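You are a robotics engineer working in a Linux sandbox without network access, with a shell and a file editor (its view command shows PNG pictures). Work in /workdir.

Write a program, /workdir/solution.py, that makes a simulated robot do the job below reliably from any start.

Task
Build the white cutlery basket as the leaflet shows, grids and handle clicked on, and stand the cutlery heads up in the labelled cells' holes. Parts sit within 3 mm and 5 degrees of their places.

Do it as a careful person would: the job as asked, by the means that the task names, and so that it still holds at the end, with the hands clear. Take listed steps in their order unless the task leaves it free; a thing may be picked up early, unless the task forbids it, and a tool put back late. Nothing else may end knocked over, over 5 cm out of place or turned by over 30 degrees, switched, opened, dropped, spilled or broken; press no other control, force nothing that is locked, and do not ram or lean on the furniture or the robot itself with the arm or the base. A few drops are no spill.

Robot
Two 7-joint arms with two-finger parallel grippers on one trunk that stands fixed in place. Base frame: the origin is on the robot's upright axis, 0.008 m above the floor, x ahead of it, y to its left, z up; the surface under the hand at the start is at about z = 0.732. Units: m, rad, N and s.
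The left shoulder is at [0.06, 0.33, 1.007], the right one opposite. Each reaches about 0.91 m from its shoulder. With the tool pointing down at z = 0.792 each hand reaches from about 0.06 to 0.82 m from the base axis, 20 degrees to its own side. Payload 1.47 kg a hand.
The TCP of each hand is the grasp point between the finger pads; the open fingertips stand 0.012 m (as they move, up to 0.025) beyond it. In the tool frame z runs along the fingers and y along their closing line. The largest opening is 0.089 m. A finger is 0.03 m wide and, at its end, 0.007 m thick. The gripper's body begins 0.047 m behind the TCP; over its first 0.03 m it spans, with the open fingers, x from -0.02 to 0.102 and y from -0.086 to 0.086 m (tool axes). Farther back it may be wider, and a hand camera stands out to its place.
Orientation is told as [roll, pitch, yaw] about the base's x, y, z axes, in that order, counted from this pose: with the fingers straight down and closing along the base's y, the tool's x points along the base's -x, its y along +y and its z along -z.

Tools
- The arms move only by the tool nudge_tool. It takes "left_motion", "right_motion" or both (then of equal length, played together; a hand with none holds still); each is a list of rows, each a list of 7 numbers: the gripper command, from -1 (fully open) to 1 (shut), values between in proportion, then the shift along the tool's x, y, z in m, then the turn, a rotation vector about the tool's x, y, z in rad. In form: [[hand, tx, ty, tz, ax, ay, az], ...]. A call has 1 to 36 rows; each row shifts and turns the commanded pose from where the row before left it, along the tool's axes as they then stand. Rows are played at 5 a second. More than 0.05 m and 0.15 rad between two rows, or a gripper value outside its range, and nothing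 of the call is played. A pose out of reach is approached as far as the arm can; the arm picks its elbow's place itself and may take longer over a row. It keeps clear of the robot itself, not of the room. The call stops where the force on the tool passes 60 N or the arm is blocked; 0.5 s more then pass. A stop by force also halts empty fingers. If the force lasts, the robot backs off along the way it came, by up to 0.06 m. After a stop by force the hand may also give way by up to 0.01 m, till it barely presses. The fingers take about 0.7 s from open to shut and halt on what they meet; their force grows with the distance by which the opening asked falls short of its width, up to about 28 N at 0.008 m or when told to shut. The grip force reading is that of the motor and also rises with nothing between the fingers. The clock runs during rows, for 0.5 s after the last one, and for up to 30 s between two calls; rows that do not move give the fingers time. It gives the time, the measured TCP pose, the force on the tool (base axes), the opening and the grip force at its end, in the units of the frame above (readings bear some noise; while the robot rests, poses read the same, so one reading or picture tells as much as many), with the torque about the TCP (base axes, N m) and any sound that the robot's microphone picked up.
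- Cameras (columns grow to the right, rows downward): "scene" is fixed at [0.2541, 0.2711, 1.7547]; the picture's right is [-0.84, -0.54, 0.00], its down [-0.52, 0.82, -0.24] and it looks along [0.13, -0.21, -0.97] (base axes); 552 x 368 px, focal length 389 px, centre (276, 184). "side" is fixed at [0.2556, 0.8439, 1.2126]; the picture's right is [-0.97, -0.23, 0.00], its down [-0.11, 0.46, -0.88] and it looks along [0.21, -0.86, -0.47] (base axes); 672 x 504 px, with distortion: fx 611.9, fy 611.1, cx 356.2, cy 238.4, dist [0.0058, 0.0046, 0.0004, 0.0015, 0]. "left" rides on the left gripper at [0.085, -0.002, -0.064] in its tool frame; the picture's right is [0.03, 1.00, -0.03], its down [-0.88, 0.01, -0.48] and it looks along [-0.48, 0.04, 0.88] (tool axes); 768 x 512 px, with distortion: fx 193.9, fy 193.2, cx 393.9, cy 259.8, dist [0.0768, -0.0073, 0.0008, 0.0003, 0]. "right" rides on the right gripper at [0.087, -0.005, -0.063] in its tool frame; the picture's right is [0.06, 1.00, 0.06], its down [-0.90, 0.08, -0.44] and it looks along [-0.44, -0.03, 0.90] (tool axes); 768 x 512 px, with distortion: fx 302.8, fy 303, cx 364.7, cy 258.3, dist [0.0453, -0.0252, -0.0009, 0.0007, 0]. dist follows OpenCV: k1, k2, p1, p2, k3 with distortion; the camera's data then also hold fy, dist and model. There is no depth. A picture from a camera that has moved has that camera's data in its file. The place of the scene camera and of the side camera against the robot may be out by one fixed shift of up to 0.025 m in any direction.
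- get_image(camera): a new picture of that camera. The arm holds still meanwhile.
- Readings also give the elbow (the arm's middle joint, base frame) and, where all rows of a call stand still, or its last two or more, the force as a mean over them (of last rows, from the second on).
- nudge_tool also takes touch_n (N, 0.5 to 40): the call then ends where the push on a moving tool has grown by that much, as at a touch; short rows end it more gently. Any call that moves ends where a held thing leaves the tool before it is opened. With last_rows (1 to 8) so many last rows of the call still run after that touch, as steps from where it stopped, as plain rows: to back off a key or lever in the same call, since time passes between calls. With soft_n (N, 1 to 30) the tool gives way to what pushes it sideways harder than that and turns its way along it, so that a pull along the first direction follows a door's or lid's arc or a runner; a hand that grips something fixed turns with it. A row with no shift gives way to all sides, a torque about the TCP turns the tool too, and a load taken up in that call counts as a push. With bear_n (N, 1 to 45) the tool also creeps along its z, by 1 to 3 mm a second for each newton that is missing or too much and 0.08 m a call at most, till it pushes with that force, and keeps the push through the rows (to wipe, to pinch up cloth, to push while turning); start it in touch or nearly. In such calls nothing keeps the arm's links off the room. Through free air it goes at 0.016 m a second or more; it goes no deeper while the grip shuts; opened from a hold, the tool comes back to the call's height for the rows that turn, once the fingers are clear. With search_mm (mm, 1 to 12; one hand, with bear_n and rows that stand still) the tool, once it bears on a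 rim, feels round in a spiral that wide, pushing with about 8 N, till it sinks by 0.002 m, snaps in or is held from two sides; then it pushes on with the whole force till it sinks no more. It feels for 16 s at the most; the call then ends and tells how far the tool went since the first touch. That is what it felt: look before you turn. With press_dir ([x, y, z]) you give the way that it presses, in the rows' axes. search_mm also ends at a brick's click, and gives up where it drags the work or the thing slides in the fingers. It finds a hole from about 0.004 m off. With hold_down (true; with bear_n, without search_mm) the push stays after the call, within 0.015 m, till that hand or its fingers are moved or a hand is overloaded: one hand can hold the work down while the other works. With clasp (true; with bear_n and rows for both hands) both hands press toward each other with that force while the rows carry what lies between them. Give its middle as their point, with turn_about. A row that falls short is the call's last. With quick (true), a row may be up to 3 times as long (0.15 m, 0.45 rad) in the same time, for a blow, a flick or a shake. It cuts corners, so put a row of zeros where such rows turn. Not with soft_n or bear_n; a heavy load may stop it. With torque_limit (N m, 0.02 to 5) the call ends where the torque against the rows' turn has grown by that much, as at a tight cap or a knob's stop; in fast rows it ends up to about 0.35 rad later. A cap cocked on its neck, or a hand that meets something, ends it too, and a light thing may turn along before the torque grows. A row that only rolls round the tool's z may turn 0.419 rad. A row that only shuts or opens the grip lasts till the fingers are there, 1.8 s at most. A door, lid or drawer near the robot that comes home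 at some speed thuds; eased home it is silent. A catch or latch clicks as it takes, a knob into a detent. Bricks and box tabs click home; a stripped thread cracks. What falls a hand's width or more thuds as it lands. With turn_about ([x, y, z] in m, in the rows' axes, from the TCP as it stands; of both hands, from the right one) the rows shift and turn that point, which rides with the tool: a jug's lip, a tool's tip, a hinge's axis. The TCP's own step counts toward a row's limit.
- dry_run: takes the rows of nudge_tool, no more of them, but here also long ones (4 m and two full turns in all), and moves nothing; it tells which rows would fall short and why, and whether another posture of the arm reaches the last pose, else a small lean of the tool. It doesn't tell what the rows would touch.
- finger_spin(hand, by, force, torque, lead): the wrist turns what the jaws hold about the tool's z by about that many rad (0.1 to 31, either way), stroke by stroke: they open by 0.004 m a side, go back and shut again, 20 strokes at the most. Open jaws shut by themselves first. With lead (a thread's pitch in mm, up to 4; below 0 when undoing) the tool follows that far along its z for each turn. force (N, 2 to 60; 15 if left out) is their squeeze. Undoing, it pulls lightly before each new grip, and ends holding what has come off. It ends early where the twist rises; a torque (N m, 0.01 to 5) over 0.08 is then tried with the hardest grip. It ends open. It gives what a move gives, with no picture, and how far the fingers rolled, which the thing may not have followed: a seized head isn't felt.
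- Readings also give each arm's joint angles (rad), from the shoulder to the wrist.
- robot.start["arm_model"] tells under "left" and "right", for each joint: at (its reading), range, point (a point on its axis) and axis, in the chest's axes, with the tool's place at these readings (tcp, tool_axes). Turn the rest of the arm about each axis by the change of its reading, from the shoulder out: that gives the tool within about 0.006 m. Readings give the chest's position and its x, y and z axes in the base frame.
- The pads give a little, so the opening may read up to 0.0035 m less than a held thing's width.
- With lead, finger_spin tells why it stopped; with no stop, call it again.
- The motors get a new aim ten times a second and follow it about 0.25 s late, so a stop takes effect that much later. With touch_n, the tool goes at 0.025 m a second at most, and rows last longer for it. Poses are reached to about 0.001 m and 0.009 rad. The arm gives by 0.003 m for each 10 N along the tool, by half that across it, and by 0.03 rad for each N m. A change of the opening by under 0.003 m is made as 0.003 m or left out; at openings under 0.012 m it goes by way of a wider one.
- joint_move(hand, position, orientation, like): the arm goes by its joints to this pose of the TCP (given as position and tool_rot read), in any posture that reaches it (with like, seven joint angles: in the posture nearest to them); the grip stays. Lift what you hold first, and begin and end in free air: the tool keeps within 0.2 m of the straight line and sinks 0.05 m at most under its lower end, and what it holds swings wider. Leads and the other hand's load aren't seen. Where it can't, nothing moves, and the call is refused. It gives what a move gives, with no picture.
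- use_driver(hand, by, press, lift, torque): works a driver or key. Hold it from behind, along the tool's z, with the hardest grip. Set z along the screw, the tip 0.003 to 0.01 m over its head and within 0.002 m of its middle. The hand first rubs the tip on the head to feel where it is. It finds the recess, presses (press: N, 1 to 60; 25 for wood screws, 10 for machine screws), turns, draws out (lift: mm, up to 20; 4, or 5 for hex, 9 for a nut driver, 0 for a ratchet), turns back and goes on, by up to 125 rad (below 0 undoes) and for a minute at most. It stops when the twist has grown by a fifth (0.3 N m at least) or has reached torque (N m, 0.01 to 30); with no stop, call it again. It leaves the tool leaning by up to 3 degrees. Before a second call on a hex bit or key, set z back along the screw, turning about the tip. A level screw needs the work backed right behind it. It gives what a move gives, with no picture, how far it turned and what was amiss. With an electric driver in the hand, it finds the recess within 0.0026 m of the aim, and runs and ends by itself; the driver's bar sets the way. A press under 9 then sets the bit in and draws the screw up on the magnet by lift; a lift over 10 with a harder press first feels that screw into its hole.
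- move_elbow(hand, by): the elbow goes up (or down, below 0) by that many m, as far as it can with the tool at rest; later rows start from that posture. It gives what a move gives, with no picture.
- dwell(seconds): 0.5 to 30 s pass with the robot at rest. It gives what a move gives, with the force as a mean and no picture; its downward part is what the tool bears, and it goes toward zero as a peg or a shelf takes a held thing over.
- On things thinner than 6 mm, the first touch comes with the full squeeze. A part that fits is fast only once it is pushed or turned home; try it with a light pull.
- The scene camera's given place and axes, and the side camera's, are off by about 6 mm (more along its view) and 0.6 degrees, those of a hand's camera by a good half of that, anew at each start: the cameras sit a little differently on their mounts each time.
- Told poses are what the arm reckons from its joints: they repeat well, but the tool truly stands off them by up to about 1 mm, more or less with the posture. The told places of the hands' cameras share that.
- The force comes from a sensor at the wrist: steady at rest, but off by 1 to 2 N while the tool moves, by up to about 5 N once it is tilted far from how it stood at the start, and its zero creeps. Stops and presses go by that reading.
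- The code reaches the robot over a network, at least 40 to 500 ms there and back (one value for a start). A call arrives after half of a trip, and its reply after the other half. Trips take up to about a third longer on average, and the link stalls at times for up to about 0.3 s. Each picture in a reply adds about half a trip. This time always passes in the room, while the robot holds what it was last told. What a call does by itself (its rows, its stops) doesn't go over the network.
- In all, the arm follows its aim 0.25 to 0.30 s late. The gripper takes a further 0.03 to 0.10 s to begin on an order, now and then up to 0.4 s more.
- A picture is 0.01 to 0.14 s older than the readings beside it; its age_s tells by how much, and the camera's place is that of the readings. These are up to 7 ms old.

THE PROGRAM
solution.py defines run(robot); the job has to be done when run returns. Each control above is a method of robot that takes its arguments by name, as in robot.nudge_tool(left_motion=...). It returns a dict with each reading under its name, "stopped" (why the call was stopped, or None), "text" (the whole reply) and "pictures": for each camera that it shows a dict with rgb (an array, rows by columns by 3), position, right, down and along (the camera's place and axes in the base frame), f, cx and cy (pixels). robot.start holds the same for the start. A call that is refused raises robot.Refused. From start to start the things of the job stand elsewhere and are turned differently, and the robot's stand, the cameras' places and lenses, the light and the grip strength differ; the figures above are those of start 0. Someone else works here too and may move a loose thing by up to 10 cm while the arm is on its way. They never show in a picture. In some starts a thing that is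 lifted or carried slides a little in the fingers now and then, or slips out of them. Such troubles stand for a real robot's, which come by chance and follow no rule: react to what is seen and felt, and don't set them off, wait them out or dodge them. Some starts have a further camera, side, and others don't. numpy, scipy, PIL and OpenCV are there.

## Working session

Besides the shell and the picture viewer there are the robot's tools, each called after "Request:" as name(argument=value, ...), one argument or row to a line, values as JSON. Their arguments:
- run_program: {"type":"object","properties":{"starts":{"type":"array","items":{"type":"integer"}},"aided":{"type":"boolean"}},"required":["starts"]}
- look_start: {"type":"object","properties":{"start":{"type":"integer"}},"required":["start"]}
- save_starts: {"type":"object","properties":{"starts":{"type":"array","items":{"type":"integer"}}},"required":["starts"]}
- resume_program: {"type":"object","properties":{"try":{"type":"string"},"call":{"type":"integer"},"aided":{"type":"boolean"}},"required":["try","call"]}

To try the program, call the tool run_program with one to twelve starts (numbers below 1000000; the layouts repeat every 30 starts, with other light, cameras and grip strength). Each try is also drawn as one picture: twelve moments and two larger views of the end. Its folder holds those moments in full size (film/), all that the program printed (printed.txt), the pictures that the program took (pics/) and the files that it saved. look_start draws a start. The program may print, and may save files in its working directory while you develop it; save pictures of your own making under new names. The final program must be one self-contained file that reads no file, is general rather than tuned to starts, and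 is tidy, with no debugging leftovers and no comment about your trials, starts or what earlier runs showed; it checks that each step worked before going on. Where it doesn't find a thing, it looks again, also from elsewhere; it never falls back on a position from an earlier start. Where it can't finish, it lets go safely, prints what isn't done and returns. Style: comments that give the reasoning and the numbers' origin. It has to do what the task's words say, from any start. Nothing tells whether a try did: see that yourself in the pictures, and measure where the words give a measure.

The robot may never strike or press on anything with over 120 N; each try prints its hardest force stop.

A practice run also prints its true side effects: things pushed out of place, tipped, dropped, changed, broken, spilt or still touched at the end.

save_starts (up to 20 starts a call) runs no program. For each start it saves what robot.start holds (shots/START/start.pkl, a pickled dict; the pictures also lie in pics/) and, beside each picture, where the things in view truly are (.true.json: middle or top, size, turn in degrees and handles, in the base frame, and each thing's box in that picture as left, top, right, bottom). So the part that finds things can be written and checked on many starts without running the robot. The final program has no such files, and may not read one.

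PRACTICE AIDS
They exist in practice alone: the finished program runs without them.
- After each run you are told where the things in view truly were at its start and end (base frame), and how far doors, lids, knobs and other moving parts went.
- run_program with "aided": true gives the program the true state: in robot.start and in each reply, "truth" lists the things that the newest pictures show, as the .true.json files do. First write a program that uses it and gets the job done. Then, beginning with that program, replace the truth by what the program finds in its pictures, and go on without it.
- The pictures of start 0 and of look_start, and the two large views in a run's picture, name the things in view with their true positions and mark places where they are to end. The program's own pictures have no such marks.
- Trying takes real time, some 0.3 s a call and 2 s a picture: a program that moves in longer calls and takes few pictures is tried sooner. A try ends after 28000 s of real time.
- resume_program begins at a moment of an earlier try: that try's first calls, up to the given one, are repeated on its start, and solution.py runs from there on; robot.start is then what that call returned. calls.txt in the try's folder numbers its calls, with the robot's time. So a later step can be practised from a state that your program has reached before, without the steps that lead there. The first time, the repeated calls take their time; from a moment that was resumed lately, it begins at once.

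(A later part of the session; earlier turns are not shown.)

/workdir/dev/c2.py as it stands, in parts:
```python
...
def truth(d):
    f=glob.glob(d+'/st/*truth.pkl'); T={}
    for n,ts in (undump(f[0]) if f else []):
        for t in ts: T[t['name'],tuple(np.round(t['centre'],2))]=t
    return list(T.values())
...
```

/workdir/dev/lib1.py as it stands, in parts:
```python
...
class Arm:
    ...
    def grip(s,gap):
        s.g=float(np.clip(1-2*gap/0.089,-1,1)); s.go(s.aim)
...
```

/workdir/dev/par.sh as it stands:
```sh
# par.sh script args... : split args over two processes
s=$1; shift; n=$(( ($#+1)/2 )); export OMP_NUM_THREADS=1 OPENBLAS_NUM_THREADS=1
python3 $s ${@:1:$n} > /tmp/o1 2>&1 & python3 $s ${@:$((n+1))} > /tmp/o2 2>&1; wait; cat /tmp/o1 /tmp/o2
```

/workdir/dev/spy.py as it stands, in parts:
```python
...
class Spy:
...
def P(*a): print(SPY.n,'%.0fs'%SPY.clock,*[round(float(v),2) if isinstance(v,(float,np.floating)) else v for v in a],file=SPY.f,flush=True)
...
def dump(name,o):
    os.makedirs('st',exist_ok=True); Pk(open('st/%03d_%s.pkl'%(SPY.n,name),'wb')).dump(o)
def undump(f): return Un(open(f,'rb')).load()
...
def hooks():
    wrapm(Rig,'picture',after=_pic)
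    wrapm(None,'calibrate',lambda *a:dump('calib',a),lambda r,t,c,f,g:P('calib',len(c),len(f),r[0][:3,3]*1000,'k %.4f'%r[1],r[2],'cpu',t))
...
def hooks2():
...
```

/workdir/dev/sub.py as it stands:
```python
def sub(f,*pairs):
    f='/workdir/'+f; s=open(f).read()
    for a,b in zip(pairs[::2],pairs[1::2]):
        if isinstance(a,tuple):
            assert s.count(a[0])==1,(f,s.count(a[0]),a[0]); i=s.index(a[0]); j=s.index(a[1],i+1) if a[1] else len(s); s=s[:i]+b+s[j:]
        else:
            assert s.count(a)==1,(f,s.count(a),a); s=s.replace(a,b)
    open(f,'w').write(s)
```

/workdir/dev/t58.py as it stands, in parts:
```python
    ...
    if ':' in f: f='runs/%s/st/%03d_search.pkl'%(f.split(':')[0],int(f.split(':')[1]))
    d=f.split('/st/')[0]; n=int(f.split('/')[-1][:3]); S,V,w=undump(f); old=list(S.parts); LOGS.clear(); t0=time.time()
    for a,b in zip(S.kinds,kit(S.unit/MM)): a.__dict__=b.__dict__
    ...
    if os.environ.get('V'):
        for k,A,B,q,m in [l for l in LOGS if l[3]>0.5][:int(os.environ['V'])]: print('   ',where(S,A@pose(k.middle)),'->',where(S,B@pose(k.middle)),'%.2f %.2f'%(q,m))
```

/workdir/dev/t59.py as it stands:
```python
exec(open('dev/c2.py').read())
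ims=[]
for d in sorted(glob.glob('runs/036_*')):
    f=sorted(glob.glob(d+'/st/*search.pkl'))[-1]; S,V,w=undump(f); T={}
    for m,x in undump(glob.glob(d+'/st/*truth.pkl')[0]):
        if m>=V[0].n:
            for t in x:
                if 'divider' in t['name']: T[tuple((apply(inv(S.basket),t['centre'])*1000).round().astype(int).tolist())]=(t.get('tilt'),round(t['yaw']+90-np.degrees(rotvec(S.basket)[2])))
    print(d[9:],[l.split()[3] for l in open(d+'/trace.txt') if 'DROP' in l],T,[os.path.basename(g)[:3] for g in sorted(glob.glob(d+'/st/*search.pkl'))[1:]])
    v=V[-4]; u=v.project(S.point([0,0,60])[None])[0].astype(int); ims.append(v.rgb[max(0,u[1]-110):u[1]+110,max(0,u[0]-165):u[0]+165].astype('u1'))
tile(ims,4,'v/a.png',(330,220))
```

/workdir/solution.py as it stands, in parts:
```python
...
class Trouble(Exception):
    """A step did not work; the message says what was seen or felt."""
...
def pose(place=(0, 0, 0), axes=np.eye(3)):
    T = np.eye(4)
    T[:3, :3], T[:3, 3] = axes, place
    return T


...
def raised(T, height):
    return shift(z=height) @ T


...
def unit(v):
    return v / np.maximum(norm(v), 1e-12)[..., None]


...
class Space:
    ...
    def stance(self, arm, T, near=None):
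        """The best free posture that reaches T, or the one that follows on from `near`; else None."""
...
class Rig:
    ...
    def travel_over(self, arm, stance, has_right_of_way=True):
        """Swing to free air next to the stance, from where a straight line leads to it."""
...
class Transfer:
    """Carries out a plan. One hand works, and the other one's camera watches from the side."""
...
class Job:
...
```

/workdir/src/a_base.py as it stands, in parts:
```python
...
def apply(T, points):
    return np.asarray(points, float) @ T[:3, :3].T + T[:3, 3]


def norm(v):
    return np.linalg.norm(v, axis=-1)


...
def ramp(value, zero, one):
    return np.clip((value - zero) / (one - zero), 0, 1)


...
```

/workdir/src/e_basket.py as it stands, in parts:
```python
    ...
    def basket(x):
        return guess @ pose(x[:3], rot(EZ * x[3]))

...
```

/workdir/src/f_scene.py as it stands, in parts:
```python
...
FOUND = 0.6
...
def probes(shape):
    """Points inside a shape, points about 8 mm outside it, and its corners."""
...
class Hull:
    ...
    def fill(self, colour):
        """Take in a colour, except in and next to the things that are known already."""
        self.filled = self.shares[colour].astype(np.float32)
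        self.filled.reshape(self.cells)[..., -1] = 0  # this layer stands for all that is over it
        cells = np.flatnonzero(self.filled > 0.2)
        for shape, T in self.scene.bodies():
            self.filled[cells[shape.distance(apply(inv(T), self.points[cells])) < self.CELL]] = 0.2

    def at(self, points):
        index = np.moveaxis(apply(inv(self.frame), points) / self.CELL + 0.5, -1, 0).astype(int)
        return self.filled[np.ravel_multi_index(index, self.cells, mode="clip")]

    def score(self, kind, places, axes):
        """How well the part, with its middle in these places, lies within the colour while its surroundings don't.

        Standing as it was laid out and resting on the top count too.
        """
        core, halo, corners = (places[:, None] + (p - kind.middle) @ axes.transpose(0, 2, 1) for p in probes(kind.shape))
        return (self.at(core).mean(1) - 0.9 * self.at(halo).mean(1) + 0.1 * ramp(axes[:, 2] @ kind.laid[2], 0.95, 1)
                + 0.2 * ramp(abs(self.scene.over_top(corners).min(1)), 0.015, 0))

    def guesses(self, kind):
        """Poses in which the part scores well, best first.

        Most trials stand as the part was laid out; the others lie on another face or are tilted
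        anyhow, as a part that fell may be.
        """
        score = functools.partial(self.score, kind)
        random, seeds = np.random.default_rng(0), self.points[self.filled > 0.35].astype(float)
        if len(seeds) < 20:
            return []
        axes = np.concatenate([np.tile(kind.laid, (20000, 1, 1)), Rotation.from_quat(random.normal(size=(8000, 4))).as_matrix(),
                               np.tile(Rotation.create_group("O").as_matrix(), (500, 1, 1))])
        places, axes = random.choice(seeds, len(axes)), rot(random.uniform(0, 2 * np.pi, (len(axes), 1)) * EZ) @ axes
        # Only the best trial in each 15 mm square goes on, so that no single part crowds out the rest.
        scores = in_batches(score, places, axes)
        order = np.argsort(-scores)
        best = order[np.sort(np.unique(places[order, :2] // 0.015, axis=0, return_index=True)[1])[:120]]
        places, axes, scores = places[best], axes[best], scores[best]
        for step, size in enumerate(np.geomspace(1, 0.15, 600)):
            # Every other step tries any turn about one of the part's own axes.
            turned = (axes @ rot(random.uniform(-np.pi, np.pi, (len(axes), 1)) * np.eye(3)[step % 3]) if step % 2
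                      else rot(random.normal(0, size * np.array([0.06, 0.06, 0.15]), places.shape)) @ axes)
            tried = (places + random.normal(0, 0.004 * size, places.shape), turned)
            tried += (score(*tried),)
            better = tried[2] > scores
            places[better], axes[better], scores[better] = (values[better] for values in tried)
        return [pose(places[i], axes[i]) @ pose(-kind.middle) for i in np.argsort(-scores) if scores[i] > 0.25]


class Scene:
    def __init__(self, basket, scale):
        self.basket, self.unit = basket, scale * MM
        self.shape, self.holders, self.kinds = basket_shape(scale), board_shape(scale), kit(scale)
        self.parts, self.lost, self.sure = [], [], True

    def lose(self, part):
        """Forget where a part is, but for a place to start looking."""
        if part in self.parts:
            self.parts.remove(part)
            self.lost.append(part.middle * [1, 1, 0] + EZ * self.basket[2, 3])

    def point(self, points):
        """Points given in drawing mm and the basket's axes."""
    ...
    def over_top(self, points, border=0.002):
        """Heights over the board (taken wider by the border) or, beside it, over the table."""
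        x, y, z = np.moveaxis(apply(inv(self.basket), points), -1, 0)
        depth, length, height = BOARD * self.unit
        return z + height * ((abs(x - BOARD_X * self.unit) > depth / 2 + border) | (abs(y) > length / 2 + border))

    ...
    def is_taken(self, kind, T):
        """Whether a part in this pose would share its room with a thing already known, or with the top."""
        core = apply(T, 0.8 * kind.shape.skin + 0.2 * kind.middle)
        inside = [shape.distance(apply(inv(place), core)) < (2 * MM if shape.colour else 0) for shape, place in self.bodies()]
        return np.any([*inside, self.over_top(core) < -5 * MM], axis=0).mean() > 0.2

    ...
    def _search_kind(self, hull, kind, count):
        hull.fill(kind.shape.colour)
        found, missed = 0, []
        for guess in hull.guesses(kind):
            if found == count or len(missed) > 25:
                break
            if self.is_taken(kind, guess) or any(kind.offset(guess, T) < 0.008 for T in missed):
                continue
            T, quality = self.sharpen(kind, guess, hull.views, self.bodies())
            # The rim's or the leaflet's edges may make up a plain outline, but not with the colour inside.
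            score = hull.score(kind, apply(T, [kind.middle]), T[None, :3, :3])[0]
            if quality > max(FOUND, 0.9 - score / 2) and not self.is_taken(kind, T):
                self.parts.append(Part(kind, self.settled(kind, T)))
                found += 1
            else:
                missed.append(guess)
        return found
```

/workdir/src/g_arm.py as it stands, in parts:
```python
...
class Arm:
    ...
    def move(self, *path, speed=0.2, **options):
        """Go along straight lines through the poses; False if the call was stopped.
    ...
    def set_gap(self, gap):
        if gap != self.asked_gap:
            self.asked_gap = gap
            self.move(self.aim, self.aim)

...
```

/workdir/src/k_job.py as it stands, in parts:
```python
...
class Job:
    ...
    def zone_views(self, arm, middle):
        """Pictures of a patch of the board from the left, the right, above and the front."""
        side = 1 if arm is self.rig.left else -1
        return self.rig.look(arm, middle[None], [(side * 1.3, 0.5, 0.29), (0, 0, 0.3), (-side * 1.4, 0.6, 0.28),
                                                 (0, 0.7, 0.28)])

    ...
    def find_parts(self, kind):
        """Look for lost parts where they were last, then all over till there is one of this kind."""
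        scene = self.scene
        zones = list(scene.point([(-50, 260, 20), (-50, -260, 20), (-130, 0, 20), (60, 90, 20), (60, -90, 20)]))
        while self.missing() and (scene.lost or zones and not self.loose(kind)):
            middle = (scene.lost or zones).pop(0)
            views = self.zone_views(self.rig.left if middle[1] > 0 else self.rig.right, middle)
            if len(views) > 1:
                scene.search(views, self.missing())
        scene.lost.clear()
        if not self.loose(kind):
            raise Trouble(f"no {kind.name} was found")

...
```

```bash
cd /workdir && sed -i "s/\[l for l in LOGS if l\[3\]>0.5\]/[l for l in LOGS if l[3]>float(os.environ.get('Q',0.5)) and l[0].name==os.environ.get('K',l[0].name)]/" dev/t58.py; K=divider Q=0 V=9 bash dev/par.sh dev/t58.py 033_start26:60 036_start13:159; python3 dev/t59.py | grep -E "start(13|3|11) "; cp src/f_scene.py /tmp/f_new.py; cp old/src6/f_scene.py src/f_scene.py; sed "s/HU\[0\].score([^)]*)\[None\],r\[0\]\[None,:3,:3\])\[0\]/0/" dev/t58.py > /tmp/t58o.py;  K=divider Q=0 V=9 python3 /tmp/t58o.py 033_start26:60; cp /tmp/f_new.py src/f_scene.py
```

```text
033_start26/st/060 10/12 tries 36 23s
    [181.8 -48.8 -11.2] tilt84 yaw9 -> [180.5 -68.8 -14.8] tilt90 yaw95 0.61 0.48
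    [188.1 -49.5 -11.7] tilt93 yaw-162 -> [187.  -49.1 -14.3] tilt88 yaw-99 0.14 0.37
    [145.7 -79.1  12.6] tilt80 yaw94 -> [147.2 -83.   10.1] tilt87 yaw95 0.27 0.67
    [181.4 -65.  -12.1] tilt86 yaw-166 -> [180.8 -69.5 -12.3] tilt90 yaw-84 0.56 0.46
    [178.2 -50.1 -11.8] tilt95 yaw-167 -> [181.4 -59.4 -14.8] tilt90 yaw-85 0.57 0.32
    [-36.2 176.7  39.5] tilt10 yaw-170 -> [-37.  169.3  37.5] tilt1 yaw-171 0.68 0.42
    [-37.6 175.5  41.5] tilt11 yaw12 -> [-37.  169.8  37.4] tilt1 yaw10 0.64 0.41
    [163.5 -64.1  -9.9] tilt91 yaw102 -> [165.9 -62.4 -11.6] tilt91 yaw75 0.09 0.49
    [166.2 -32.1  -7.7] tilt91 yaw-7 -> [166.6 -32.6 -10.6] tilt90 yaw18 0.05 0.33
036_start13/st/159 1/2 div q0.93 m0.65 e1.0 tries 53 55s
    [10.6 51.6 95.5] tilt112 yaw179 -> [10.5 51.5 99. ] tilt69 yaw179 0.93 0.65
    [ 2.8 46.4 93.5] tilt6 yaw3 -> [-3.4 44.  86.2] tilt4 yaw7 0.48 0.47
    [ 10.2 -36.6  95.3] tilt8 yaw-102 -> [ 10.1 -38.7  95.3] tilt7 yaw-101 0.34 0.57
    [ 22.4 -37.5  97. ] tilt3 yaw-163 -> [ 16.6 -37.3  91.3] tilt1 yaw-171 0.36 0.47
    [ 11.7 -43.1  94. ] tilt6 yaw84 -> [  9.  -53.3  93.4] tilt1 yaw87 0.47 0.47
    [  9.6 -28.5  96.4] tilt8 yaw-105 -> [ 12.  -27.6  89.8] tilt12 yaw-105 0.36 0.46
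    [ 12.1 -50.2  93.7] tilt6 yaw88 -> [  9.  -53.3  93.4] tilt1 yaw87 0.47 0.47
    [17.3 36.7 93.7] tilt6 yaw76 -> [17.4 27.3 93.9] tilt7 yaw76 0.36 0.47
    [12.5 28.7 94.2] tilt7 yaw89 -> [15.4 28.2 81.4] tilt7 yaw87 0.43 0.40
start11 ['21.44', '26.12'] {(0, -34, 20): (90, 90), (115, -10, 3): (90, 251)} ['105', '152']
start13 ['24.44', '19.47'] {(10, -33, 98): (69, 0), (10, 51, 98): (69, 2)} ['112', '159']
start3 ['1.93', '33.43'] {(-94, -28, 23): (90, -1), (0, 44, 43): (0, 0)} ['115', '158']
033_start26/st/060 12/12 gri q0.88 m0.00 e0.8 gri q0.84 m0.00 e0.9 gri q0.83 m0.00 e1.0 han q0.93 m0.00 e0.9 for q0.86 m0.00 e1.7 for q0.88 m0.00 e1.7 spo q0.87 m0.00 e1.3 spo q0.83 m0.00 e1.7 tea q0.74 m0.00 e4.5 tea q0.82 m0.00 e1.4 div q0.68 m0.00 e1.6 div q0.66 m0.00 e1.6 tries 18 17s
    [140.1 -57.1  26.6] tilt43 yaw97 -> [140.8 -54.9  24.4] tilt41 yaw94 0.34 0.00
    [147.8 -58.7  11.6] tilt88 yaw-86 -> [153.6 -58.1  23.2] tilt90 yaw-86 0.56 0.00
    [175.7 -38.7  -9. ] tilt90 yaw45 -> [177.1 -38.7 -10.1] tilt94 yaw92 0.10 0.00
    [-38.1 176.6  38.4] tilt10 yaw-170 -> [-37.  169.7  37.5] tilt1 yaw-171 0.68 0.00
    [163.3 -24.5  -9.6] tilt90 yaw-14 -> [156.6 -22.4  -6.8] tilt90 yaw163 0.08 0.00
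    [-47.6 175.   39.1] tilt9 yaw19 -> [-46.  169.8  37.4] tilt1 yaw10 0.45 0.00
    [ -11.5 -192.6   37.4] tilt3 yaw-83 -> [  -8.7 -197.7   33.3] tilt8 yaw-78 0.19 0.00
    [-35.6 215.5  37.6] tilt2 yaw-180 -> [-37.  209.3  37.7] tilt4 yaw-170 0.66 0.00
```

```bash
cd /workdir && PYTHONPATH=dev python3 - <<'E'
from sub import sub
sub('src/f_scene.py',
("""        Standing as it was laid out and resting""","""    def guesses("""),
'''        Resting on the top counts too, and so does standing there as it was laid out.
        """
        core, halo, corners = (places[:, None] + (p - kind.middle) @ axes.transpose(0, 2, 1) for p in probes(kind.shape))
        gap = abs(self.scene.over_top(corners).min(1))
        return (self.at(core).mean(1) - 0.9 * self.at(halo).mean(1) + 0.2 * ramp(gap, 0.015, 0)
                + laid * ramp(axes[:, 2] @ kind.laid[2], 0.95, 1) * (gap < 0.025))

''',
"def score(self, kind, places, axes):","def score(self, kind, places, axes, laid=0.1):",
"T[None, :3, :3])[0]","T[None, :3, :3], laid=0.4)[0]",
"""        self.filled.reshape(self.cells)[..., -1] = 0  # this layer stands for all that is over it
""","""        layers = self.filled.reshape(self.cells)
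        layers[-1] = layers[..., -1] = 0  # the last layers stand for all that is beyond them
""")
E
bash dev/par.sh dev/t58.py $(cat /tmp/drops) 035_start9:125 runs/032_start8/st/066_search.pkl runs/033_start26/st/060_search.pkl;  bash dev/par.sh dev/t58.py $(ls runs/0[23]*/st/*_search.pkl | grep -v "runs/03[2356]") 2>&1 | cut -c1-150
```

```text
036_start0/st/162 2/2 div q0.93 m0.83 e1.1 div q0.86 m0.72 e1.0 tries 2 4s
036_start10/st/160 2/2 div q0.92 m0.71 e1.0 div q0.93 m0.67 e0.8 tries 2 4s
036_start11/st/152 1/2 div q0.90 m0.55 e0.6 tries 53 23s
036_start13/st/159 2/2 div q0.93 m0.65 e1.0 div q0.85 m0.53 e0.7 tries 10 13s
036_start2/st/160 2/2 div q0.86 m0.87 e0.7 div q0.85 m0.71 e0.7 tries 2 4s
036_start3/st/158 1/2 div q0.80 m0.77 e0.8 tries 53 45s
036_start7/st/165 2/2 div q0.83 m0.78 e1.8 div q0.70 m0.42 e4.5 tries 25 9s
036_start8/st/152 2/2 div q0.92 m0.90 e0.9 div q0.93 m0.82 e0.8 tries 2 4s
035_start9/st/125 1/1 div q0.93 m0.55 e1.3 tries 12 7s
032_start8/st/066 12/12 div q0.73 m0.55 e0.3 tries 13 17s
033_start26/st/060 12/12 div q0.64 m0.43 e1.7 div q0.64 m0.45 e0.9 tries 16 19s
023_start0/st/061 12/12 tries 12 16s
023_start12/st/061 12/12 tries 12 16s
023_start12/st/415 1/1 spo q0.91 m0.89 e1.5 tries 1 2s
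023_start12/st/439 2/2 spo q0.89 m0.78 e1.3 tea q0.85 m0.70 e0.5 tries 2 3s
024_start13/st/060 12/12 tries 13 15s
024_start13/st/174 1/1 gri q0.93 m1.03 e0.8 tries 1 2s
024_start13/st/327 1/1 han q0.95 m1.06 e1.3 tries 1 2s
024_start13/st/421 0/1 tries 26 7s
024_start13/st/434 0/1 tries 26 6s
024_start13/st/446 0/1 tries 26 4s
024_start13/st/461 0/1 tries 26 3s
024_start13/st/475 0/1 tries 26 6s
024_start21/st/060 12/12 tries 12 16s
024_start21/st/148 1/1 gri q0.83 m1.03 e0.7 tries 1 2s
024_start21/st/247 1/1 gri q0.84 m1.02 e0.7 tries 1 2s
024_start21/st/259 1/1 gri q0.84 m1.02 e0.7 tries 1 2s
024_start21/st/271 1/1 gri q0.83 m1.03 e0.7 tries 1 2s
024_start21/st/283 1/1 gri q0.82 m1.02 e0.7 tries 1 2s
024_start21/st/295 1/1 gri q0.84 m1.02 e0.7 tries 1 2s
024_start21/st/307 1/1 gri q0.83 m1.02 e0.6 tries 1 2s
024_start21/st/319 1/1 gri q0.83 m1.03 e0.6 tries 1 2s
024_start25/st/060 12/12 tries 13 16s
024_start25/st/206 0/1 tries 26 4s
024_start25/st/253 1/1 han q0.64 m0.92 e1.2 tries 1 3s
024_start25/st/265 1/1 han q0.88 m0.44 e3.6 tries 6 3s
024_start25/st/281 1/1 han q0.71 m1.04 e0.7 tries 1 3s
024_start25/st/295 1/1 han q0.66 m0.93 e1.2 tries 1 3s
024_start25/st/307 1/1 han q0.84 m0.43 e3.9 tries 6 4s
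024_start25/st/321 1/1 han q0.63 m1.01 e1.2 tries 1 2s
024_start25/st/333 1/1 han q0.86 m0.54 e1.7 tries 7 3s
024_start9/st/063 12/12 tries 12 16s
029_start1/st/060 12/12 tries 12 15s
029_start1/st/096 1/1 div q0.78 m0.35 e207.6 tries 19 8s
029_start1/st/142 1/1 div q0.91 m0.69 e1.0 tries 1 2s
029_start1/st/156 1/1 div q0.91 m0.67 e1.0 tries 1 2s
029_start1/st/170 1/1 div q0.92 m0.57 e0.9 tries 14 10s
029_start1/st/184 0/1 tries 26 9s
029_start1/st/198 1/1 div q0.88 m0.68 e1.1 tries 1 2s
029_start1/st/212 1/1 div q0.94 m0.62 e1.1 tries 1 2s
029_start1/st/226 1/1 div q0.91 m0.61 e1.0 tries 1 3s
029_start11/st/060 12/12 gri q0.64 m0.75 e0.9 tries 12 16s
029_start13/st/062 12/12 tea q0.69 m0.70 e10.7 tries 12 15s
029_start13/st/488 1/1 han q0.96 m0.77 e0.7 tries 1 2s
029_start2/st/060 12/12 tries 12 17s
029_start2/st/117 1/1 div q0.93 m0.70 e0.8 tries 6 5s
029_start2/st/132 1/1 div q0.92 m0.58 e1.0 tries 3 3s
029_start21/st/062 12/12 tries 12 14s
029_start21/st/145 1/1 gri q0.88 m0.96 e0.6 tries 1 2s
029_start25/st/060 12/12 tries 14 17s
029_start25/st/254 1/1 han q0.73 m1.02 e1.7 tries 1 2s
029_start3/st/061 12/12 tries 12 15s
029_start7/st/067 12/12 han q0.71 m0.83 e2.7 spo q0.86 m0.91 e2.5 spo q0.85 m0.97 e2.8 div q0.63 m0.70 e2.4 div q0.63 m0.63 e3.5 tries 14 19s
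```

```bash
cd /workdir && V=4 bash dev/par.sh dev/t58.py 029_start1:96 029_start1:142 029_start1:184 024_start13:421; python3 - <<'E'
exec(open('dev/c2.py').read())
for d,n,name in (('029_start1',96,'divider'),('024_start13',421,None)):
    S,V,w=undump('runs/%s/st/%03d_search.pkl'%(d,n)); name=list(w)[0].name
    T={}
    for m,x in undump(glob.glob('runs/'+d+'/st/*truth.pkl')[0]):
        if n-20<=m<=n+50:
            for t in x:
                if name in t['name']: T[tuple((apply(inv(S.basket),t['centre'])*1000).round().astype(int).tolist())]=(m,t.get('tilt'))
    print(d,name,T)
E
```

```text
029_start1/st/096 1/1 div q0.78 m0.35 e207.6 tries 19 8s
    [143.9  94.8  -4.3] tilt84 yaw116 -> [149.1  96.9  -9.5] tilt90 yaw51 0.74 0.19
    [133.3 108.3  -2.4] tilt81 yaw-3 -> [133.5  98.8  -2.5] tilt90 yaw-82 0.57 0.47
    [ 136.7 -125.1    6.7] tilt91 yaw-91 -> [ 140.7 -109.7    3.5] tilt90 yaw-92 0.78 0.35
029_start1/st/142 1/1 div q0.91 m0.69 e1.0 tries 1 2s
    [146.4  97.7  -1.2] tilt101 yaw0 -> [149.   97.3  -9.2] tilt90 yaw-174 0.91 0.69
029_start1/st/184 0/1 tries 26 9s
    [134.7 102.4  10.7] tilt90 yaw-113 -> [132.4 102.3  12.7] tilt86 yaw-112 0.50 0.55
    [ 2.2 -0.6 69.9] tilt92 yaw102 -> [ 2.7 -0.  69.8] tilt91 yaw96 0.62 0.49
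    [154.9 -84.5   9.8] tilt89 yaw89 -> [156.1 -91.5   8.3] tilt91 yaw88 0.61 0.29
    [  2.8 -56.3  65.8] tilt87 yaw114 -> [  5.  -58.1  61.5] tilt91 yaw74 0.53 0.47
024_start13/st/421 0/1 tries 26 7s
029_start1 divider {(-37, 211, 37): (108, 2), (148, 97, -10): (146, 90), (-37, 210, 62): (109, 2), (-37, 210, 152): (110, 2), (0, 41, 153): (111, 0), (-1, 41, 152): (112, 0), (-1, 41, 130): (115, 0), (-1, 41, 120): (116, 0), (-1, 41, 97): (117, 0), (-1, 41, 40): (125, 0), (-1, 41, 41): (119, 0), (0, 41, 40): (146, 0)}
024_start13 handle {(32, -1, 95): (402, 0), (32, 0, 95): (404, 0), (32, 0, 94): (471, 0)}
```

```bash
cd /workdir && PYTHONPATH=dev python3 - <<'E'
from sub import sub
sub('src/f_scene.py',
"""        self.parts, self.lost, self.sure = [], [], True""","""        self.parts, self.lost, self.doubted, self.sure = [], [], [], True""",
"""EZ * self.basket[2, 3])
""","""EZ * self.basket[2, 3])
            self.doubted.append(part.middle)
""",
("""            # The rim's or the leaflet's""","""                self.parts.append(Part"""),
"""            # The edges of the rim or the leaflet may make up an outline, so the colour has to agree,
            # all the more where a part has been sought in vain before.
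            middle = apply(T, kind.middle)
            needed = 1.05 if any(norm(middle - place) < 0.03 for place in self.doubted) else 0.9
            score = hull.score(kind, middle[None], T[None, :3, :3], laid=0.4)[0]
            if quality > max(FOUND, needed - score / 2) and not self.is_taken(kind, T):
""")
sub('src/k_job.py',"""            views = self.zone_views(self.rig.left if""","""            zones.sort(key=lambda zone: norm(zone - middle))
            views = self.zone_views(self.rig.left if""")
sub('dev/t58.py',"old=list(S.parts);","old=list(S.parts); S.__dict__.setdefault('doubted',[]);")
E
cat src/i_plan.py src/j_fit.py
```

```text
# ----------------------------------------------------------------------------------------------
# Choosing the hand and the grip
# ----------------------------------------------------------------------------------------------

HOVER = 0.014    # a carried part first stops this far over its goal, as it may have slid in the fingers
STANDOFF = 0.04  # this far from its grip the open hand is clear of the part

# A place and the poses that lead into it, in the basket's axes. A part meets nothing above `mouth`
# and is let go at most `fall` over the place.
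Goal = collections.namedtuple("Goal", "place entry mouth fall")
Pick = collections.namedtuple("Pick", "part twin stance way opening")
Put = collections.namedtuple("Put", "goal stance height way opening")
Plan = collections.namedtuple("Plan", "arm grip pick put")


def way_out(space, arm, stance, gap):
    """The clearer of two ways for the open hand to come or go, with its clearance and end stance."""
    ways = [(0.0, None, None)]
    for way in (-stance.T[:3, 2], EZ)[:2 if stance.T[2, 2] < -0.3 else 1]:
        poses = [pose(way * d) @ stance.T for d in np.linspace(0, STANDOFF, 4)]
        out = space.stance(arm, poses[-1], stance.joints)
        if out:
            ways.append((min(space.gap([(hand_shape(gap), T)]) for T in poses), way, out))
    return max(ways, key=lambda way: min(way[0], 0.006))


def plan_pick(space, arm, part, twin, grip):
    """The cost and the details of taking the part with this grip, or None."""
    T = part.T @ twin @ grip.T
    stance = space.stance(arm, T)
    if not stance or space.gap([(hand_shape(grip.width), T)]) < 0 or not space.stance(arm, raised(T, 0.12), stance.joints):
        return None
    for spare, need in ((0.028, 0.006), (0.016, 0.004), (0.01, 0.002), (0.006, 0.0003)):
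        clearance, way, out = way_out(space, arm, stance, grip.width + spare)
        if clearance > need:
            return stance.cost + 3 * ramp(need, 0.004, 0), Pick(part, twin, out, way, grip.width + spare)
    return None


def plan_put(space, arm, goal, grip):
    """The cost and the details of bringing a part in this grip to the goal, or None."""
    def is_clear(height, opening):
        return space.gap([(hand_shape(gap), raised(T, height)) for gap in (grip.width, opening)]) > 0.5 * MM

    T = space.scene.basket @ goal.place @ grip.T
    hover = space.stance(arm, raised(T, goal.mouth + HOVER))
    if not hover or not space.stance(arm, raised(hover.T, 0.04), hover.joints):
        return None
    for step in (space.scene.basket @ step @ grip.T for step in goal.entry):
        if space.gap([(hand_shape(grip.width), step)]) < 0 or not space.stance(arm, step, hover.joints):
            return None
    for opening in (opening for opening in grip.releases if is_clear(goal.fall, opening)):
        heights = np.arange(0, goal.mouth + HOVER, 0.002)[::-1]
        height = min(itertools.takewhile(lambda height: is_clear(height, opening), heights), default=np.inf)
        height += MM * (height > 0)  # something is in the way there, so keep a margin
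        if low := height <= goal.fall and space.stance(arm, raised(T, height), hover.joints):
            clearance, way, _ = way_out(space, arm, low, opening)
            if clearance > 0:
                return max(hover.cost, low.cost) + 25 * height, Put(goal, hover, height, way, opening)
    return None


def plan_transfer(rig, parts, goals, failed):
    """The best plan that takes one of the parts to one of the goals; plans like failed ones cost more."""
    def complete(option):
        arm, part, twin, grip = option
        pick = plan_pick(spaces[part], arm, part, twin, grip)
        puts = filter(None, (plan_put(spaces[part], arm, goal, grip) for goal in goals))
        put = pick and min(itertools.islice(puts, 2), key=lambda put: put[0], default=None)
        return put and (pick[0] + put[0], Plan(arm, grip, pick[1], put[1]))

    def cost(arm, part, twin, grip):
        across = ramp(part.middle[1] * np.sign(arm.linkage.shoulder[1]), 0.05, -0.15)
        # The part that is hardest to reach goes first, while the nearest seats are still free.
        handy = ramp(norm(part.middle - arm.linkage.shoulder), 0.68, 0.55) * (part.kind.name == "grid")
        alike = sum(plan.arm is arm and apart(plan.grip.T, grip.T)[1] < 0.15 for plan in failed)
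        return grip.cost + 5 * across + 3 * handy + 1.5 * alike

    spaces = {part: Space(rig.scene, rig.scene.bodies(part)) for part in parts}
    options = [(arm, part, twin, grip) for arm in rig.arms for part in parts for twin in part.kind.twins[::2]
               for grip in part.kind.grips if (part.T @ twin @ grip.T)[2, 2] < 0.15]
    return cheapest(((cost(*option), option) for option in options), complete)


def plan_finish(rig, part, place, mouth, failed=()):
    """The best (arm, grip, stance over it) for the last touch to a part in its place, or None."""
    def cost(grip):
        # A finger that brushes a neighbouring head turns it, and those stand up to 2 mm off their places.
        clearance = space.gap([(hand_shape(gap), rig.scene.basket @ place @ grip.T) for gap in {0, grip.width}])
        return grip.cost + 6 * ramp(clearance, 0.006, 0.001) + sum(grip is other for other in failed)

    def complete(option):
        arm, grip = option
        put = plan_put(space, arm, Goal(place, [], mouth, 0), grip)
        return put and (put[0], (arm, grip, put[1].stance))

    space = Space(rig.scene, rig.scene.bodies(part))
    grips = [(cost(grip), grip) for grip in part.kind.finishes]
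    return cheapest(((price, (arm, grip)) for price, grip in grips for arm in rig.arms), complete)


def lay_bys(scene, part, rest):
    """Goals on the board's front half with room for the part and the fingers, handiest first."""
    kind, others = part.kind, np.vstack([apply(T, shape.skin) for shape, T in scene.bodies(part)])
    goals = []
    for x, y, quarter in itertools.product((-125, -155), sorted(range(-80, 321, 40), key=abs), (0, 2, 1, 3)):
        T = pose(np.array([x, y, 0]) * scene.unit, rot(EZ * quarter * np.pi / 2) @ rest) @ pose(-kind.shape.skin.mean(0))
        T = raised(T, -apply(T, kind.shape.skin)[:, 2].min())
        room = min(shape.distance(apply(inv(at), others)).min() for shape, at in part.bodies(scene.basket @ T))
        if room > 0.02 and kind.offset(part.T, scene.basket @ T) > 0.03:
            goals.append(Goal(T, [], 0.01, 0.007))
    return goals[:12]


# ----------------------------------------------------------------------------------------------
# Taking one part to its place
# ----------------------------------------------------------------------------------------------

SEATED = 0.002  # a part counts as home within this height of its seat; the task allows 3 mm
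WIDE_SEARCH = (20, 10, 5, 2.5, 1.5), 0.02  # reaches and expected slide for a basket that has been moved
# After a miss, a part is tried this many times its play to the side.
DITHERS = [(0, 0), (0, 0), (0, 1), (0, -1), (1, 0), (-1, 0), (1, 1), (-1, -1), (1, -1), (-1, 1)]


class Transfer:
    """Carries out a plan. One hand works, and the other one's camera watches from the side."""

    def __init__(self, rig, plan):
        self.rig, self.scene, (self.arm, self.grip, self.pick, self.put) = rig, rig.scene, plan
        self.part, self.kind = self.pick.part, self.pick.part.kind
        self.watcher, self.post = rig.other(self.arm), None

    @property
    def goal(self):
        return self.scene.basket @ self.put.goal.place

    @property
    def height(self):
        return self.part.T[2, 3] - self.goal[2, 3]

    def post_watcher(self):
        """Have the other camera look at the goal, out of the working arm's way."""
        if self.post and apart(self.watcher.tool, self.post.T)[0] < 0.005:
            return
        stances = [Stance(self.arm.tool, self.arm.joints, 0), self.pick.stance, self.put.stance]
        hand, hover = hand_shape(self.grip.width), raised(self.goal, self.put.goal.mouth + HOVER)
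        bodies = [(hand, raised(stance.T, up)) for stance in stances for up in (-0.03, 0.03)]
        bodies.append((hand, raised(self.goal @ self.grip.T, self.put.height)))
        space = Space(self.scene, self.scene.bodies() + bodies + self.part.bodies(hover),
                      [(self.arm, stance.joints) for stance in stances])
        points = apply(hover, self.kind.shape.skin)
        points = points[points[:, 2] < points[:, 2].min() + 0.02][::3]
        self.post = self.rig.vantage(self.watcher, points, 1.0 if self.watcher is self.rig.right else -1.0, 0.85, 0.2,
                                     space, self.scene.bodies(self.part) + [(hand, self.put.stance.T)])
        try:
            if not self.post:
                raise Trouble("no place to watch from")
            self.rig.travel(self.watcher, self.post, has_right_of_way=False)
        except Trouble:
            self.rig.park(self.watcher)

    def check_neighbours(self, view):
        """Someone may have put another part where the hand is about to go."""
        for part in self.scene.parts:
            if part is not self.part and not part.seated and norm(part.middle - self.part.middle) < 0.22:
                _, counts = fit_pose(part.kind.shape, part.T, [view], self.scene.bodies(part), (4, 2.5),
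                                     [0.002] * 3 + [0.03] * 3, pose(part.kind.middle))
                if counts[0, 1] > 30 and share(counts) < 0.35:
                    self.scene.lose(part)
                    raise Trouble(f"a {part.kind.name} is no longer where it was")

    def check_part(self, views):
        """Refine the part's pose by the pictures so far; if it has stirred, by the last one alone.

        Pictures from along the hand's way tell little about height and tilt, so those are kept.
        """
        level = inv(self.part.T) @ pose(self.part.middle)
        for own, reaches, slide, enough in ((views, (4, 2, 1.5), MM, 0.4), (views[-1:], (8, 4, 2, 1.5), 0.003, FOUND)):
            T, counts = fit_pose(self.kind.shape, self.part.T, own, self.scene.bodies(self.part), reaches,
                                 (slide, slide, 0.0001, 0.001, 0.001, 20 * slide), level)
            if counts[-1, 1] < 15 or share(counts[-1]) > enough:
                self.part.T, views[:] = self.scene.settled(self.kind, T), own
                return
        raise Trouble(f"the {self.kind.name} is no longer where it was")

    def fetch(self):
        """Come down to the part in stages, looking again at each, then grip it and lift it clear."""
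        arm, part, pick, views = self.arm, self.part, self.pick, []
        self.rig.make_room(arm, pick.stance, part.T @ pick.twin @ self.grip.T, pick.opening)
        self.rig.travel_over(arm, pick.stance)
        self.post_watcher()
        arm.set_gap(pick.opening)
        for standoff in (STANDOFF, 0, 0):
            views.append(self.rig.picture(arm))
            self.check_part(views)
            T = pose(standoff * pick.way) @ part.T @ pick.twin @ self.grip.T
            if apart(T, arm.aim)[0] > 0.01:
                self.check_neighbours(views[-1])
            if apart(T, arm.aim)[0] > 0.6 * MM and not arm.feel(T) and apart(T, arm.tool)[0] > 2 * MM:
                raise Trouble(f"the hand met something on its way to the {self.kind.name}")
        arm.set_gap(0)
        if abs(arm.gap - self.grip.width) > 0.0025:
            raise Trouble(f"the fingers shut to {arm.gap / MM:.1f} mm, which is not the {self.kind.name}")
        arm.part, arm.held, arm.width = part, inv(self.grip.T), self.grip.width
        if not arm.feel(raised(arm.aim, 0.025), force=15):
            raise Trouble(f"the {self.kind.name} did not come free")

    def gauge(self):
        """Measure the part against the basket in both cameras, so that their own errors cancel."""
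        def fit(start):
            T, counts = fit_pose(self.kind.shape, self.part.T @ pads @ start @ inv(pads), views, others, (5, 2.5, 1.5, 1),
                                 (0.003, 0.001, 0.003, 0.01, 0.1, 0.01), pads)
            return T, share(counts)

        views, others = [self.rig.picture(arm) for arm in self.rig.arms], self.scene.bodies(self.part)
        counts = self.scene.register(views)
        if counts[:, 1].sum() > 50 and share(counts) < FOUND and share(self.scene.register(views, *WIDE_SEARCH)) < 0.45:
            self.scene.sure = False
            raise Trouble("the basket is no longer where it was")
        # Between flat pads a part can only slide along them and turn about the closing line.
        pads = inv(self.arm.held) @ shift(z=fingertip(self.grip.width) - 0.007)
        T, quality = fit(np.eye(4))
        if quality < 0.75:
            slides = itertools.product((0, 0.008, -0.008), (0, 0.008), (0, 0.15, -0.15, 0.35, -0.35, 0.6, -0.6))
            T, quality = max((fit(shift(x, 0, z) @ turn(EY, angle)) for x, z, angle in slides), key=lambda fit: fit[1])
        if quality < 0.5:
            raise Trouble(f"the {self.kind.name} is not to be seen in the fingers")
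        self.part.T, self.arm.held = T, inv(self.arm.tool) @ T

    def steer(self, T):
        """Bring the part to T. If the arm ends farther from its aim than it should, the rest is added on."""
        arm = self.arm
        for _ in range(2):
            if not arm.feel(T @ inv(arm.held)):
                raise Trouble(f"the {self.kind.name} met something over its place")
            if apart(arm.aim, arm.tool)[0] < 1.3 * MM:
                return
            arm.aim = arm.tool

    def align(self, aside):
        """Hold the part just over the mouth of its place, measuring till little is left to correct."""
        for _ in range(4):
            self.gauge()
            T = raised(self.goal, self.put.goal.mouth + 0.004)
            miss = self.kind.offset(self.part.T, raised(T, self.part.T[2, 3] - T[2, 3]))
            if self.kind.offset(self.arm.held, inv(self.grip.T)) > 0.006:
                self.replan([self.put.goal])
            self.steer(aside @ T)
            if miss < 1.5 * self.kind.play:
                return

    def replan(self, goals):
        """Plan the rest of the way for the part as it sits in the fingers now."""
        self.grip = self.grip._replace(T=inv(self.arm.held))
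        space = Space(self.scene, self.scene.bodies(self.part))
        put = next(filter(None, (plan_put(space, self.arm, goal, self.grip) for goal in goals)), None)
        if not put:
            raise Trouble(f"the {self.kind.name} has slid too far in the fingers")
        self.put = put[1]

    def bring(self):
        self.rig.travel_over(self.arm, self.put.stance)
        self.post_watcher()
        if not self.arm.feel(self.put.stance.T):
            self.arm.move(raised(self.arm.aim, 0.015), speed=0.03)

    def lower(self, height, force, speed):
        return self.arm.feel(raised(self.arm.aim, height - self.height), force=force, speed=speed)

    def insert(self):
        """Feel the part into its place and let go. True if it was felt or heard to go home."""
        arm, goal = self.arm, self.put.goal
        self.bring()
        for dither in DITHERS:
            aside = shift(*np.array(dither) * self.kind.play)
            self.align(aside)
            free, arm.heard_snap = arm.force, False
            if goal.entry:
                arm.feel(*(aside @ self.scene.basket @ T @ inv(arm.held) for T in goal.entry), force=7, speed=0.02)
            self.lower(max(goal.fall - 0.004, self.put.height), 3, 0.012)
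            if self.height < goal.fall + MM:
                break
            arm.move(raised(arm.tool, goal.mouth + 0.005 - self.height), speed=0.03)
        else:
            raise Trouble(f"the {self.kind.name} did not go in")
        home = False
        if self.put.height > 0:
            self.lower(self.put.height, 4, 0.025)
        elif self.kind.snaps:
            self.lower(0, 3, 0.02)
            depth = arm.press(arm.held[:3, 3], self.goal[2, 3] - 0.003, free)
            home = arm.heard_snap and depth < self.goal[2, 3] + SEATED
        else:
            home = not self.lower(-0.003, 4, 0.02) and abs(self.height) < SEATED
        self.let_go()
        return home

    def deliver(self):
        """Insert the part, starting afresh after a mishap as long as it is still in the hand."""
        for _ in range(2):
            try:
                return self.insert()
            except Trouble:
                if not self.arm.part or not self.scene.sure:
                    raise
                self.arm.feel(raised(self.arm.tool, 0.02), force=10)
        return self.insert()

    def set_down(self):
        self.bring()
        self.lower(-0.02, 2.5, 0.008)
        self.let_go()

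    def give_back(self):
        """Free the hand after a mishap: a part that it still holds is laid on the board."""
        arm = self.arm
        for rest in self.kind.rests:
            with contextlib.suppress(Trouble):
                if arm.part:
                    self.replan(lay_bys(self.scene, self.part, rest))
                    self.set_down()
        with contextlib.suppress(Trouble):
            if arm.part:
                arm.feel(raised(arm.aim, -0.015 - self.rig.height(arm, arm.aim)), force=3, speed=0.012)
                self.let_go()
        arm.set_gap(arm.asked_gap or max(arm.gap + 0.006, self.put.opening))
        if self.rig.height(arm, arm.tool) < TRAVEL_HEIGHT:
            arm.feel(arm.tool @ shift(z=-STANDOFF), force=10)

    def let_go(self):
        arm = self.arm
        arm.part = None
        arm.move(arm.tool)  # takes any push off the part first
        arm.set_gap(self.put.opening)
        if not arm.feel(pose(STANDOFF * self.put.way) @ arm.aim, force=6):
            raise Trouble(f"the hand caught on the {self.kind.name}")
```

```bash
cd /workdir && cat dev/e20.py; cat dev/e10.py; cat dev/t47.py
```

```text
def run(robot):
    global SPY
    SPY=Spy(robot); hooks(); hooks2(); j=Job(SPY); j.survey(); S=j.scene; rnd=np.random.default_rng(int(S.basket[0,3]*1e4))
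    try:
        for seat in j.seats[:2]:
            for _ in range(2):
                try:
                    j.find_parts(seat.kind) if not j.loose(seat.kind) else 0
                    t=Transfer(j.rig,j.plan_direct(seat,j.loose(seat.kind),[])); t.fetch(); j.rig.travel_over(t.arm,t.put.stance)
                    d=rnd.uniform(0,0.04); a=t.arm; T=pose(d*unit(np.array([-1,rnd.uniform(0,0.6),0.2])))@t.put.stance.T
                    a.move(T,speed=0.1); a.part=None; a.set_gap(0.014); P('DROP',d*1000); a.move(raised(T,0.03)); break
                except Trouble as e: print(e); t.give_back(); S.lose(t.part)
            m=t.part.middle*[1,1,0]+EZ*S.basket[2,3]; S.lose(t.part); S.lost.clear()
            V=[v for a in j.rig.arms for v in j.zone_views(a,m)]; dump('search',(S,V,j.missing()))
    finally: dump('truth',SPY.truths); P('end')
_run=run
def run(robot):
    global SPY
    SPY=Spy(robot); hooks(); hooks2()
    try: _run(SPY)
    finally: dump('truth',SPY.truths); P('end',time.process_time())
# offline drop stress: args layouts; env K=kind index
W2=1; exec(open('dev/t29.py').read())
if 'TR' in os.environ:
    _pt=plan_transfer
    def plan_transfer(rig,parts,goals,f):
        p=_pt(rig,parts,goals,f); S=rig.scene
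        print(len(goals),*([p.pick.part.kind.name,p.arm.name,'%.1f'%p.grip.cost,where(S,p.pick.part.T),'->',where(S,S.basket@p.put.goal.place),p.pick.stance.joints,p.put.stance.joints] if p else [])); return p
K=int(os.environ['K']); NT=int(os.environ.get('NT',4))
for s in map(int,sys.argv[1:]):
  rng=np.random.default_rng(s); res=[]
  for trial in range(NT):
    rig,S,seats=world(s); j=Job.__new__(Job); j.flaws=[]; j.rig,j.scene,j.seats=rig,S,[Seat(k,p) for k,p in seats]; LOG.clear(); N=[0]; t0=time.time()
    j.find_parts=lambda k:None; kind=S.kinds[K]
    for a in rig.arms: rig.park(a)
    idx=max(i for i,x in enumerate(j.seats) if x.kind is kind)
    for seat in j.seats[:idx]:
        L=j.loose(seat.kind)
        if L and not (seat.kind is kind and len(L)==1): seat.part=L[0]; seat.part.T,seat.part.seated=S.basket@seat.place,True
    part=j.loose(kind)[0]; a,b=part.middle,(S.basket@j.seats[idx].place)[:3,3]; others=np.vstack([apply(T,sh.skin) for sh,T in S.bodies(part)])
    rests={0:[rot(EX*np.pi/2)],1:[np.eye(3),rot(EX*np.pi),rot(EX*np.pi),rot(EY*np.pi/2)],2:[FLAT]}.get(K,[FLAT,FLAT@rot(EZ*np.pi)]); ri=rng.integers(len(rests))
    while True:
        p=a+rng.uniform()*(b-a)+rng.normal(0,0.07,3); T=pose(p,rot(EZ*rng.uniform(0,6.28))@rests[ri])@pose(-kind.middle)
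        sk=np.vstack([apply(T,sh.skin) for sh,_ in part.bodies(T)]); top=sk[:,2]-S.over_top(sk); 
        if np.ptp(top)>0.001: continue
        T=raised(T,-S.over_top(sk).min())
        if all(sh.distance(apply(inv(T),others)).min()>0.002 for sh,_ in part.bodies(T)) and not S.is_taken(kind,T) and abs(apply(inv(S.basket),p)[0]+0.04)<0.18 and Space(S,[]).room(apply(T,kind.shape.skin)).min()>-0.001: break
    part.T=T; w=(apply(inv(S.basket),part.middle)*1000).round().astype(int)[:2]
    if 'TR' in os.environ and trial!=int(os.environ['TR']): continue
    try: persist(functools.partial(j.fill,j.seats[idx],[]),1); res.append('ok%d'%LOG.count('(lay)'))
    except Trouble as e: res.append('FAIL%s r%d yaw%.0f lay%d %s'%(w,ri,np.degrees(np.arctan2(*(inv(S.basket)@T)[1::-1,1 if K==1 else 2])),LOG.count('(lay)'),'' if 'no way to take' in str(e) else str(e)[:22]))
  print(s,'%.2f'%S.basket[0,3],*res,flush=True)
```

```bash
cd /workdir && cat > dev/e21.py <<'E'
KINDS={'divider':1,'grid':1}; NSEATS=5
_run=run
def run(robot):
    global SPY
    SPY=Spy(robot); hooks(); hooks2(); left=dict(KINDS); _b=Transfer.bring; _s=Job.survey
    rnd=np.random.default_rng(int(robot.start['left_position'][0]*1e4))
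    def bring(t):
        if left.get(t.kind.name,0)<=0: return _b(t)
        left[t.kind.name]-=1; t.rig.travel_over(t.arm,t.put.stance)
        d=rnd.uniform(0,0.04); a=t.arm; T=pose(d*unit(np.array([-1,rnd.uniform(0,0.6),0.2])))@t.put.stance.T
        a.move(T,speed=0.1); a.part=None; a.set_gap(t.grip.width+0.008); P('DROP',t.kind.name,d*1000); a.move(raised(T,0.05)); a.set_gap(0)
        raise Trouble('injected drop')
    def survey(j): _s(j); del j.seats[NSEATS:]
    Transfer.bring=bring; Job.survey=survey
    try: _run(SPY)
    finally: dump('truth',SPY.truths); P('end',time.process_time())
E
cat src/*.py dev/spy.py dev/e21.py > solution.py; python3 -c "import ast;ast.parse(open('solution.py').read())"; cat src/g_arm.py
```

```text
# ----------------------------------------------------------------------------------------------
# Driving one arm
# ----------------------------------------------------------------------------------------------

ZERO_AXES = np.diag([-1.0, 1.0, -1.0])  # the tool's axes at roll = pitch = yaw = 0


class Arm:
    """One arm with its hand camera and the part that it holds (`held` is its pose in tool axes).

    Rows count from the commanded pose, not from the measured one, so that is kept in `aim`.
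    """

    def __init__(self, robot, name):
        self.robot, self.name = robot, name
        self.linkage = Linkage(robot.start["arm_model"][name], np.array(robot.start["chest position"]))
        self.camera = Camera()
        self.part = self.held = self.width = None
        self.heard_snap = self.parking = False
        self._note(robot.start)
        self.aim, self.asked_gap = self.tool, self.gap
        self.mount = inv(self.tool) @ told_place(robot.start["pictures"][name])

    def _note(self, reply):
        def reading(key):
            return np.array(reply[f"{self.name}_{key}"], float)

        axes = Rotation.from_euler("xyz", reading("tool_rot")).as_matrix() @ ZERO_AXES
        self.tool, self.joints = pose(reading("position"), axes), reading("joint angles")
        self.force, self.gap = reading("ft_force"), float(reading("finger_gap"))
        self.heard_snap |= any(sound in str(reply.get("heard")) for sound in ("snap", "click"))
        if self.part:
            self.part.T = self.tool @ self.held

    def _check_load(self):
        # The pads give by under 1 mm on these parts; on nothing, they go on shutting.
        if self.part and self.gap < self.width - 0.0025:
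            name, self.part = self.part.kind.name, None
            raise Trouble(f"the {name} left the {self.name} hand")

    def bodies(self, T=None):
        """The hand and its load as (shape, pose) pairs, with the tool at T or where it is."""
        T = self.tool if T is None else T
        return [(hand_shape(self.gap), T), *(self.part.bodies(T @ self.held) if self.part else ())]

    def move(self, *path, speed=0.2, **options):
        """Go along straight lines through the poses; False if the call was stopped.

        Rows are played at 5 a second; the speed also holds for the wrist, 0.3 m behind the TCP.
        Two still rows at the end give a mean force.
        """
        poses = []
        for A, B in zip([self.aim, *path], path):
            distance, angle = apart(A, B)
            count = max(1, int(np.ceil(max(distance, 0.3 * angle) * 5 / speed)))
            poses += [between(A, B, (i + 1) / count) for i in range(count)]
        poses += 2 * poses[-1:]
        return all(self._play(poses[first:first + 36], options) for first in range(0, len(poses), 36))

    def _play(self, poses, options):
        """One call. The robot takes rows to four decimals, so each row makes up for the rounding so far."""
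        command, rows, aims = float(np.clip(1 - 2 * self.asked_gap / WIDEST, -1, 1)), [], [self.aim]
        for T in poses:
            step = inv(aims[-1]) @ T
            rows.append(np.round([*step[:3, 3], *rotvec(step)], 4).tolist())
            aims.append(aims[-1] @ nudged(rows[-1]))
        reply = self.robot.nudge_tool(**{f"{self.name}_motion": [[command, *row] for row in rows]}, **options)
        self._note(reply)
        self.aim = self.tool if reply["stopped"] else aims[-1]
        if "on the row's line" in (reply["stopped"] or ""):
            self.aim = min((between(A, B, s) for A, B in itertools.pairwise(aims) for s in np.linspace(0, 1, 21)),
                           key=lambda T: apart(T, self.tool) @ np.array([1, 0.1]))
        self._check_load()
        return not reply["stopped"]

    def feel(self, *path, force=4.0, speed=0.025):
        """Move until a touch; the force reading is off by up to 2 N on the way."""
        return self.move(*path, speed=speed, touch_n=force)

    def press(self, point, lowest, free):
        """Push down till a snap is heard, and return how low the point (in tool axes) got.

        `free` is the force reading before the touch. At long reach the arm gives by up to 1 mm a
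        newton, partly sideways, which would tip the basket. So each step steers the point back over
        its place and yields to the side force.
        """
        start = apply(self.tool, point)
        for _ in range(20):
            here, push = apply(self.tool, point), self.force - free
            if self.heard_snap or here[2] < lowest or push[2] > 25:
                break
            aside = (start - here + 0.15 * MM * push) * [1, 1, 0]
            self.move(pose(aside - 3 * MM * EZ) @ self.aim, speed=0.015)
        # Push fits take up to 42 N. An arm left pushing that hard counts as blocked, so the rest is
        # done in strokes that come back within the call.
        give = (self.aim - self.tool)[:3, 3] / max(push[2], 25)
        for force in (35, 42, 50, 56):
            if not self.heard_snap and apply(self.tool, point)[2] > lowest and (self.force - free)[2] > 15:
                self.move(*3 * [pose(give * (force - push[2])) @ self.aim], self.aim, speed=0.02)
        self.move(self.tool, speed=0.03)
        return apply(self.tool, point)[2]

    def set_gap(self, gap):
        if gap != self.asked_gap:
            self.asked_gap = gap
            self.move(self.aim, self.aim)

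    def swing(self, T, joints, splits=3):
        """Go to T by the joints, ending in this posture; False if the robot finds no way.

        The robot leaves a way that bows out by 0.2 m or sags by 0.05 m for one of its own, and with
        a load it refuses long ones. Such ways are taken in halves.
        """
        halfway = (self.joints + joints) / 2
        middle = self.linkage.forward(halfway)[0][0]
        bow, sag = apart(middle, between(self.tool, T, 0.5))[0], min(self.tool[2, 3], T[2, 3]) - middle[2, 3]
        if not splits or bow < 0.13 and sag < 0.03:
            with contextlib.suppress(self.robot.Refused):
                return self._joint_move(T, joints)
        return splits > 0 and self.swing(middle, halfway, splits - 1) and self.swing(T, joints, splits - 1)

    def _joint_move(self, T, joints):
        with warnings.catch_warnings(action="ignore"):  # a level tool has no unique angles; any will do
            angles = Rotation.from_matrix(T[:3, :3] @ ZERO_AXES).as_euler("xyz")
        reply = self.robot.joint_move(hand=self.name, position=T[:3, 3].tolist(),
                                      orientation=angles.tolist(), like=joints.tolist())
        self._note(self.robot.dwell(seconds=0.5))
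        self.aim = self.tool if reply["stopped"] else T
        self._check_load()
        return not reply["stopped"]
```

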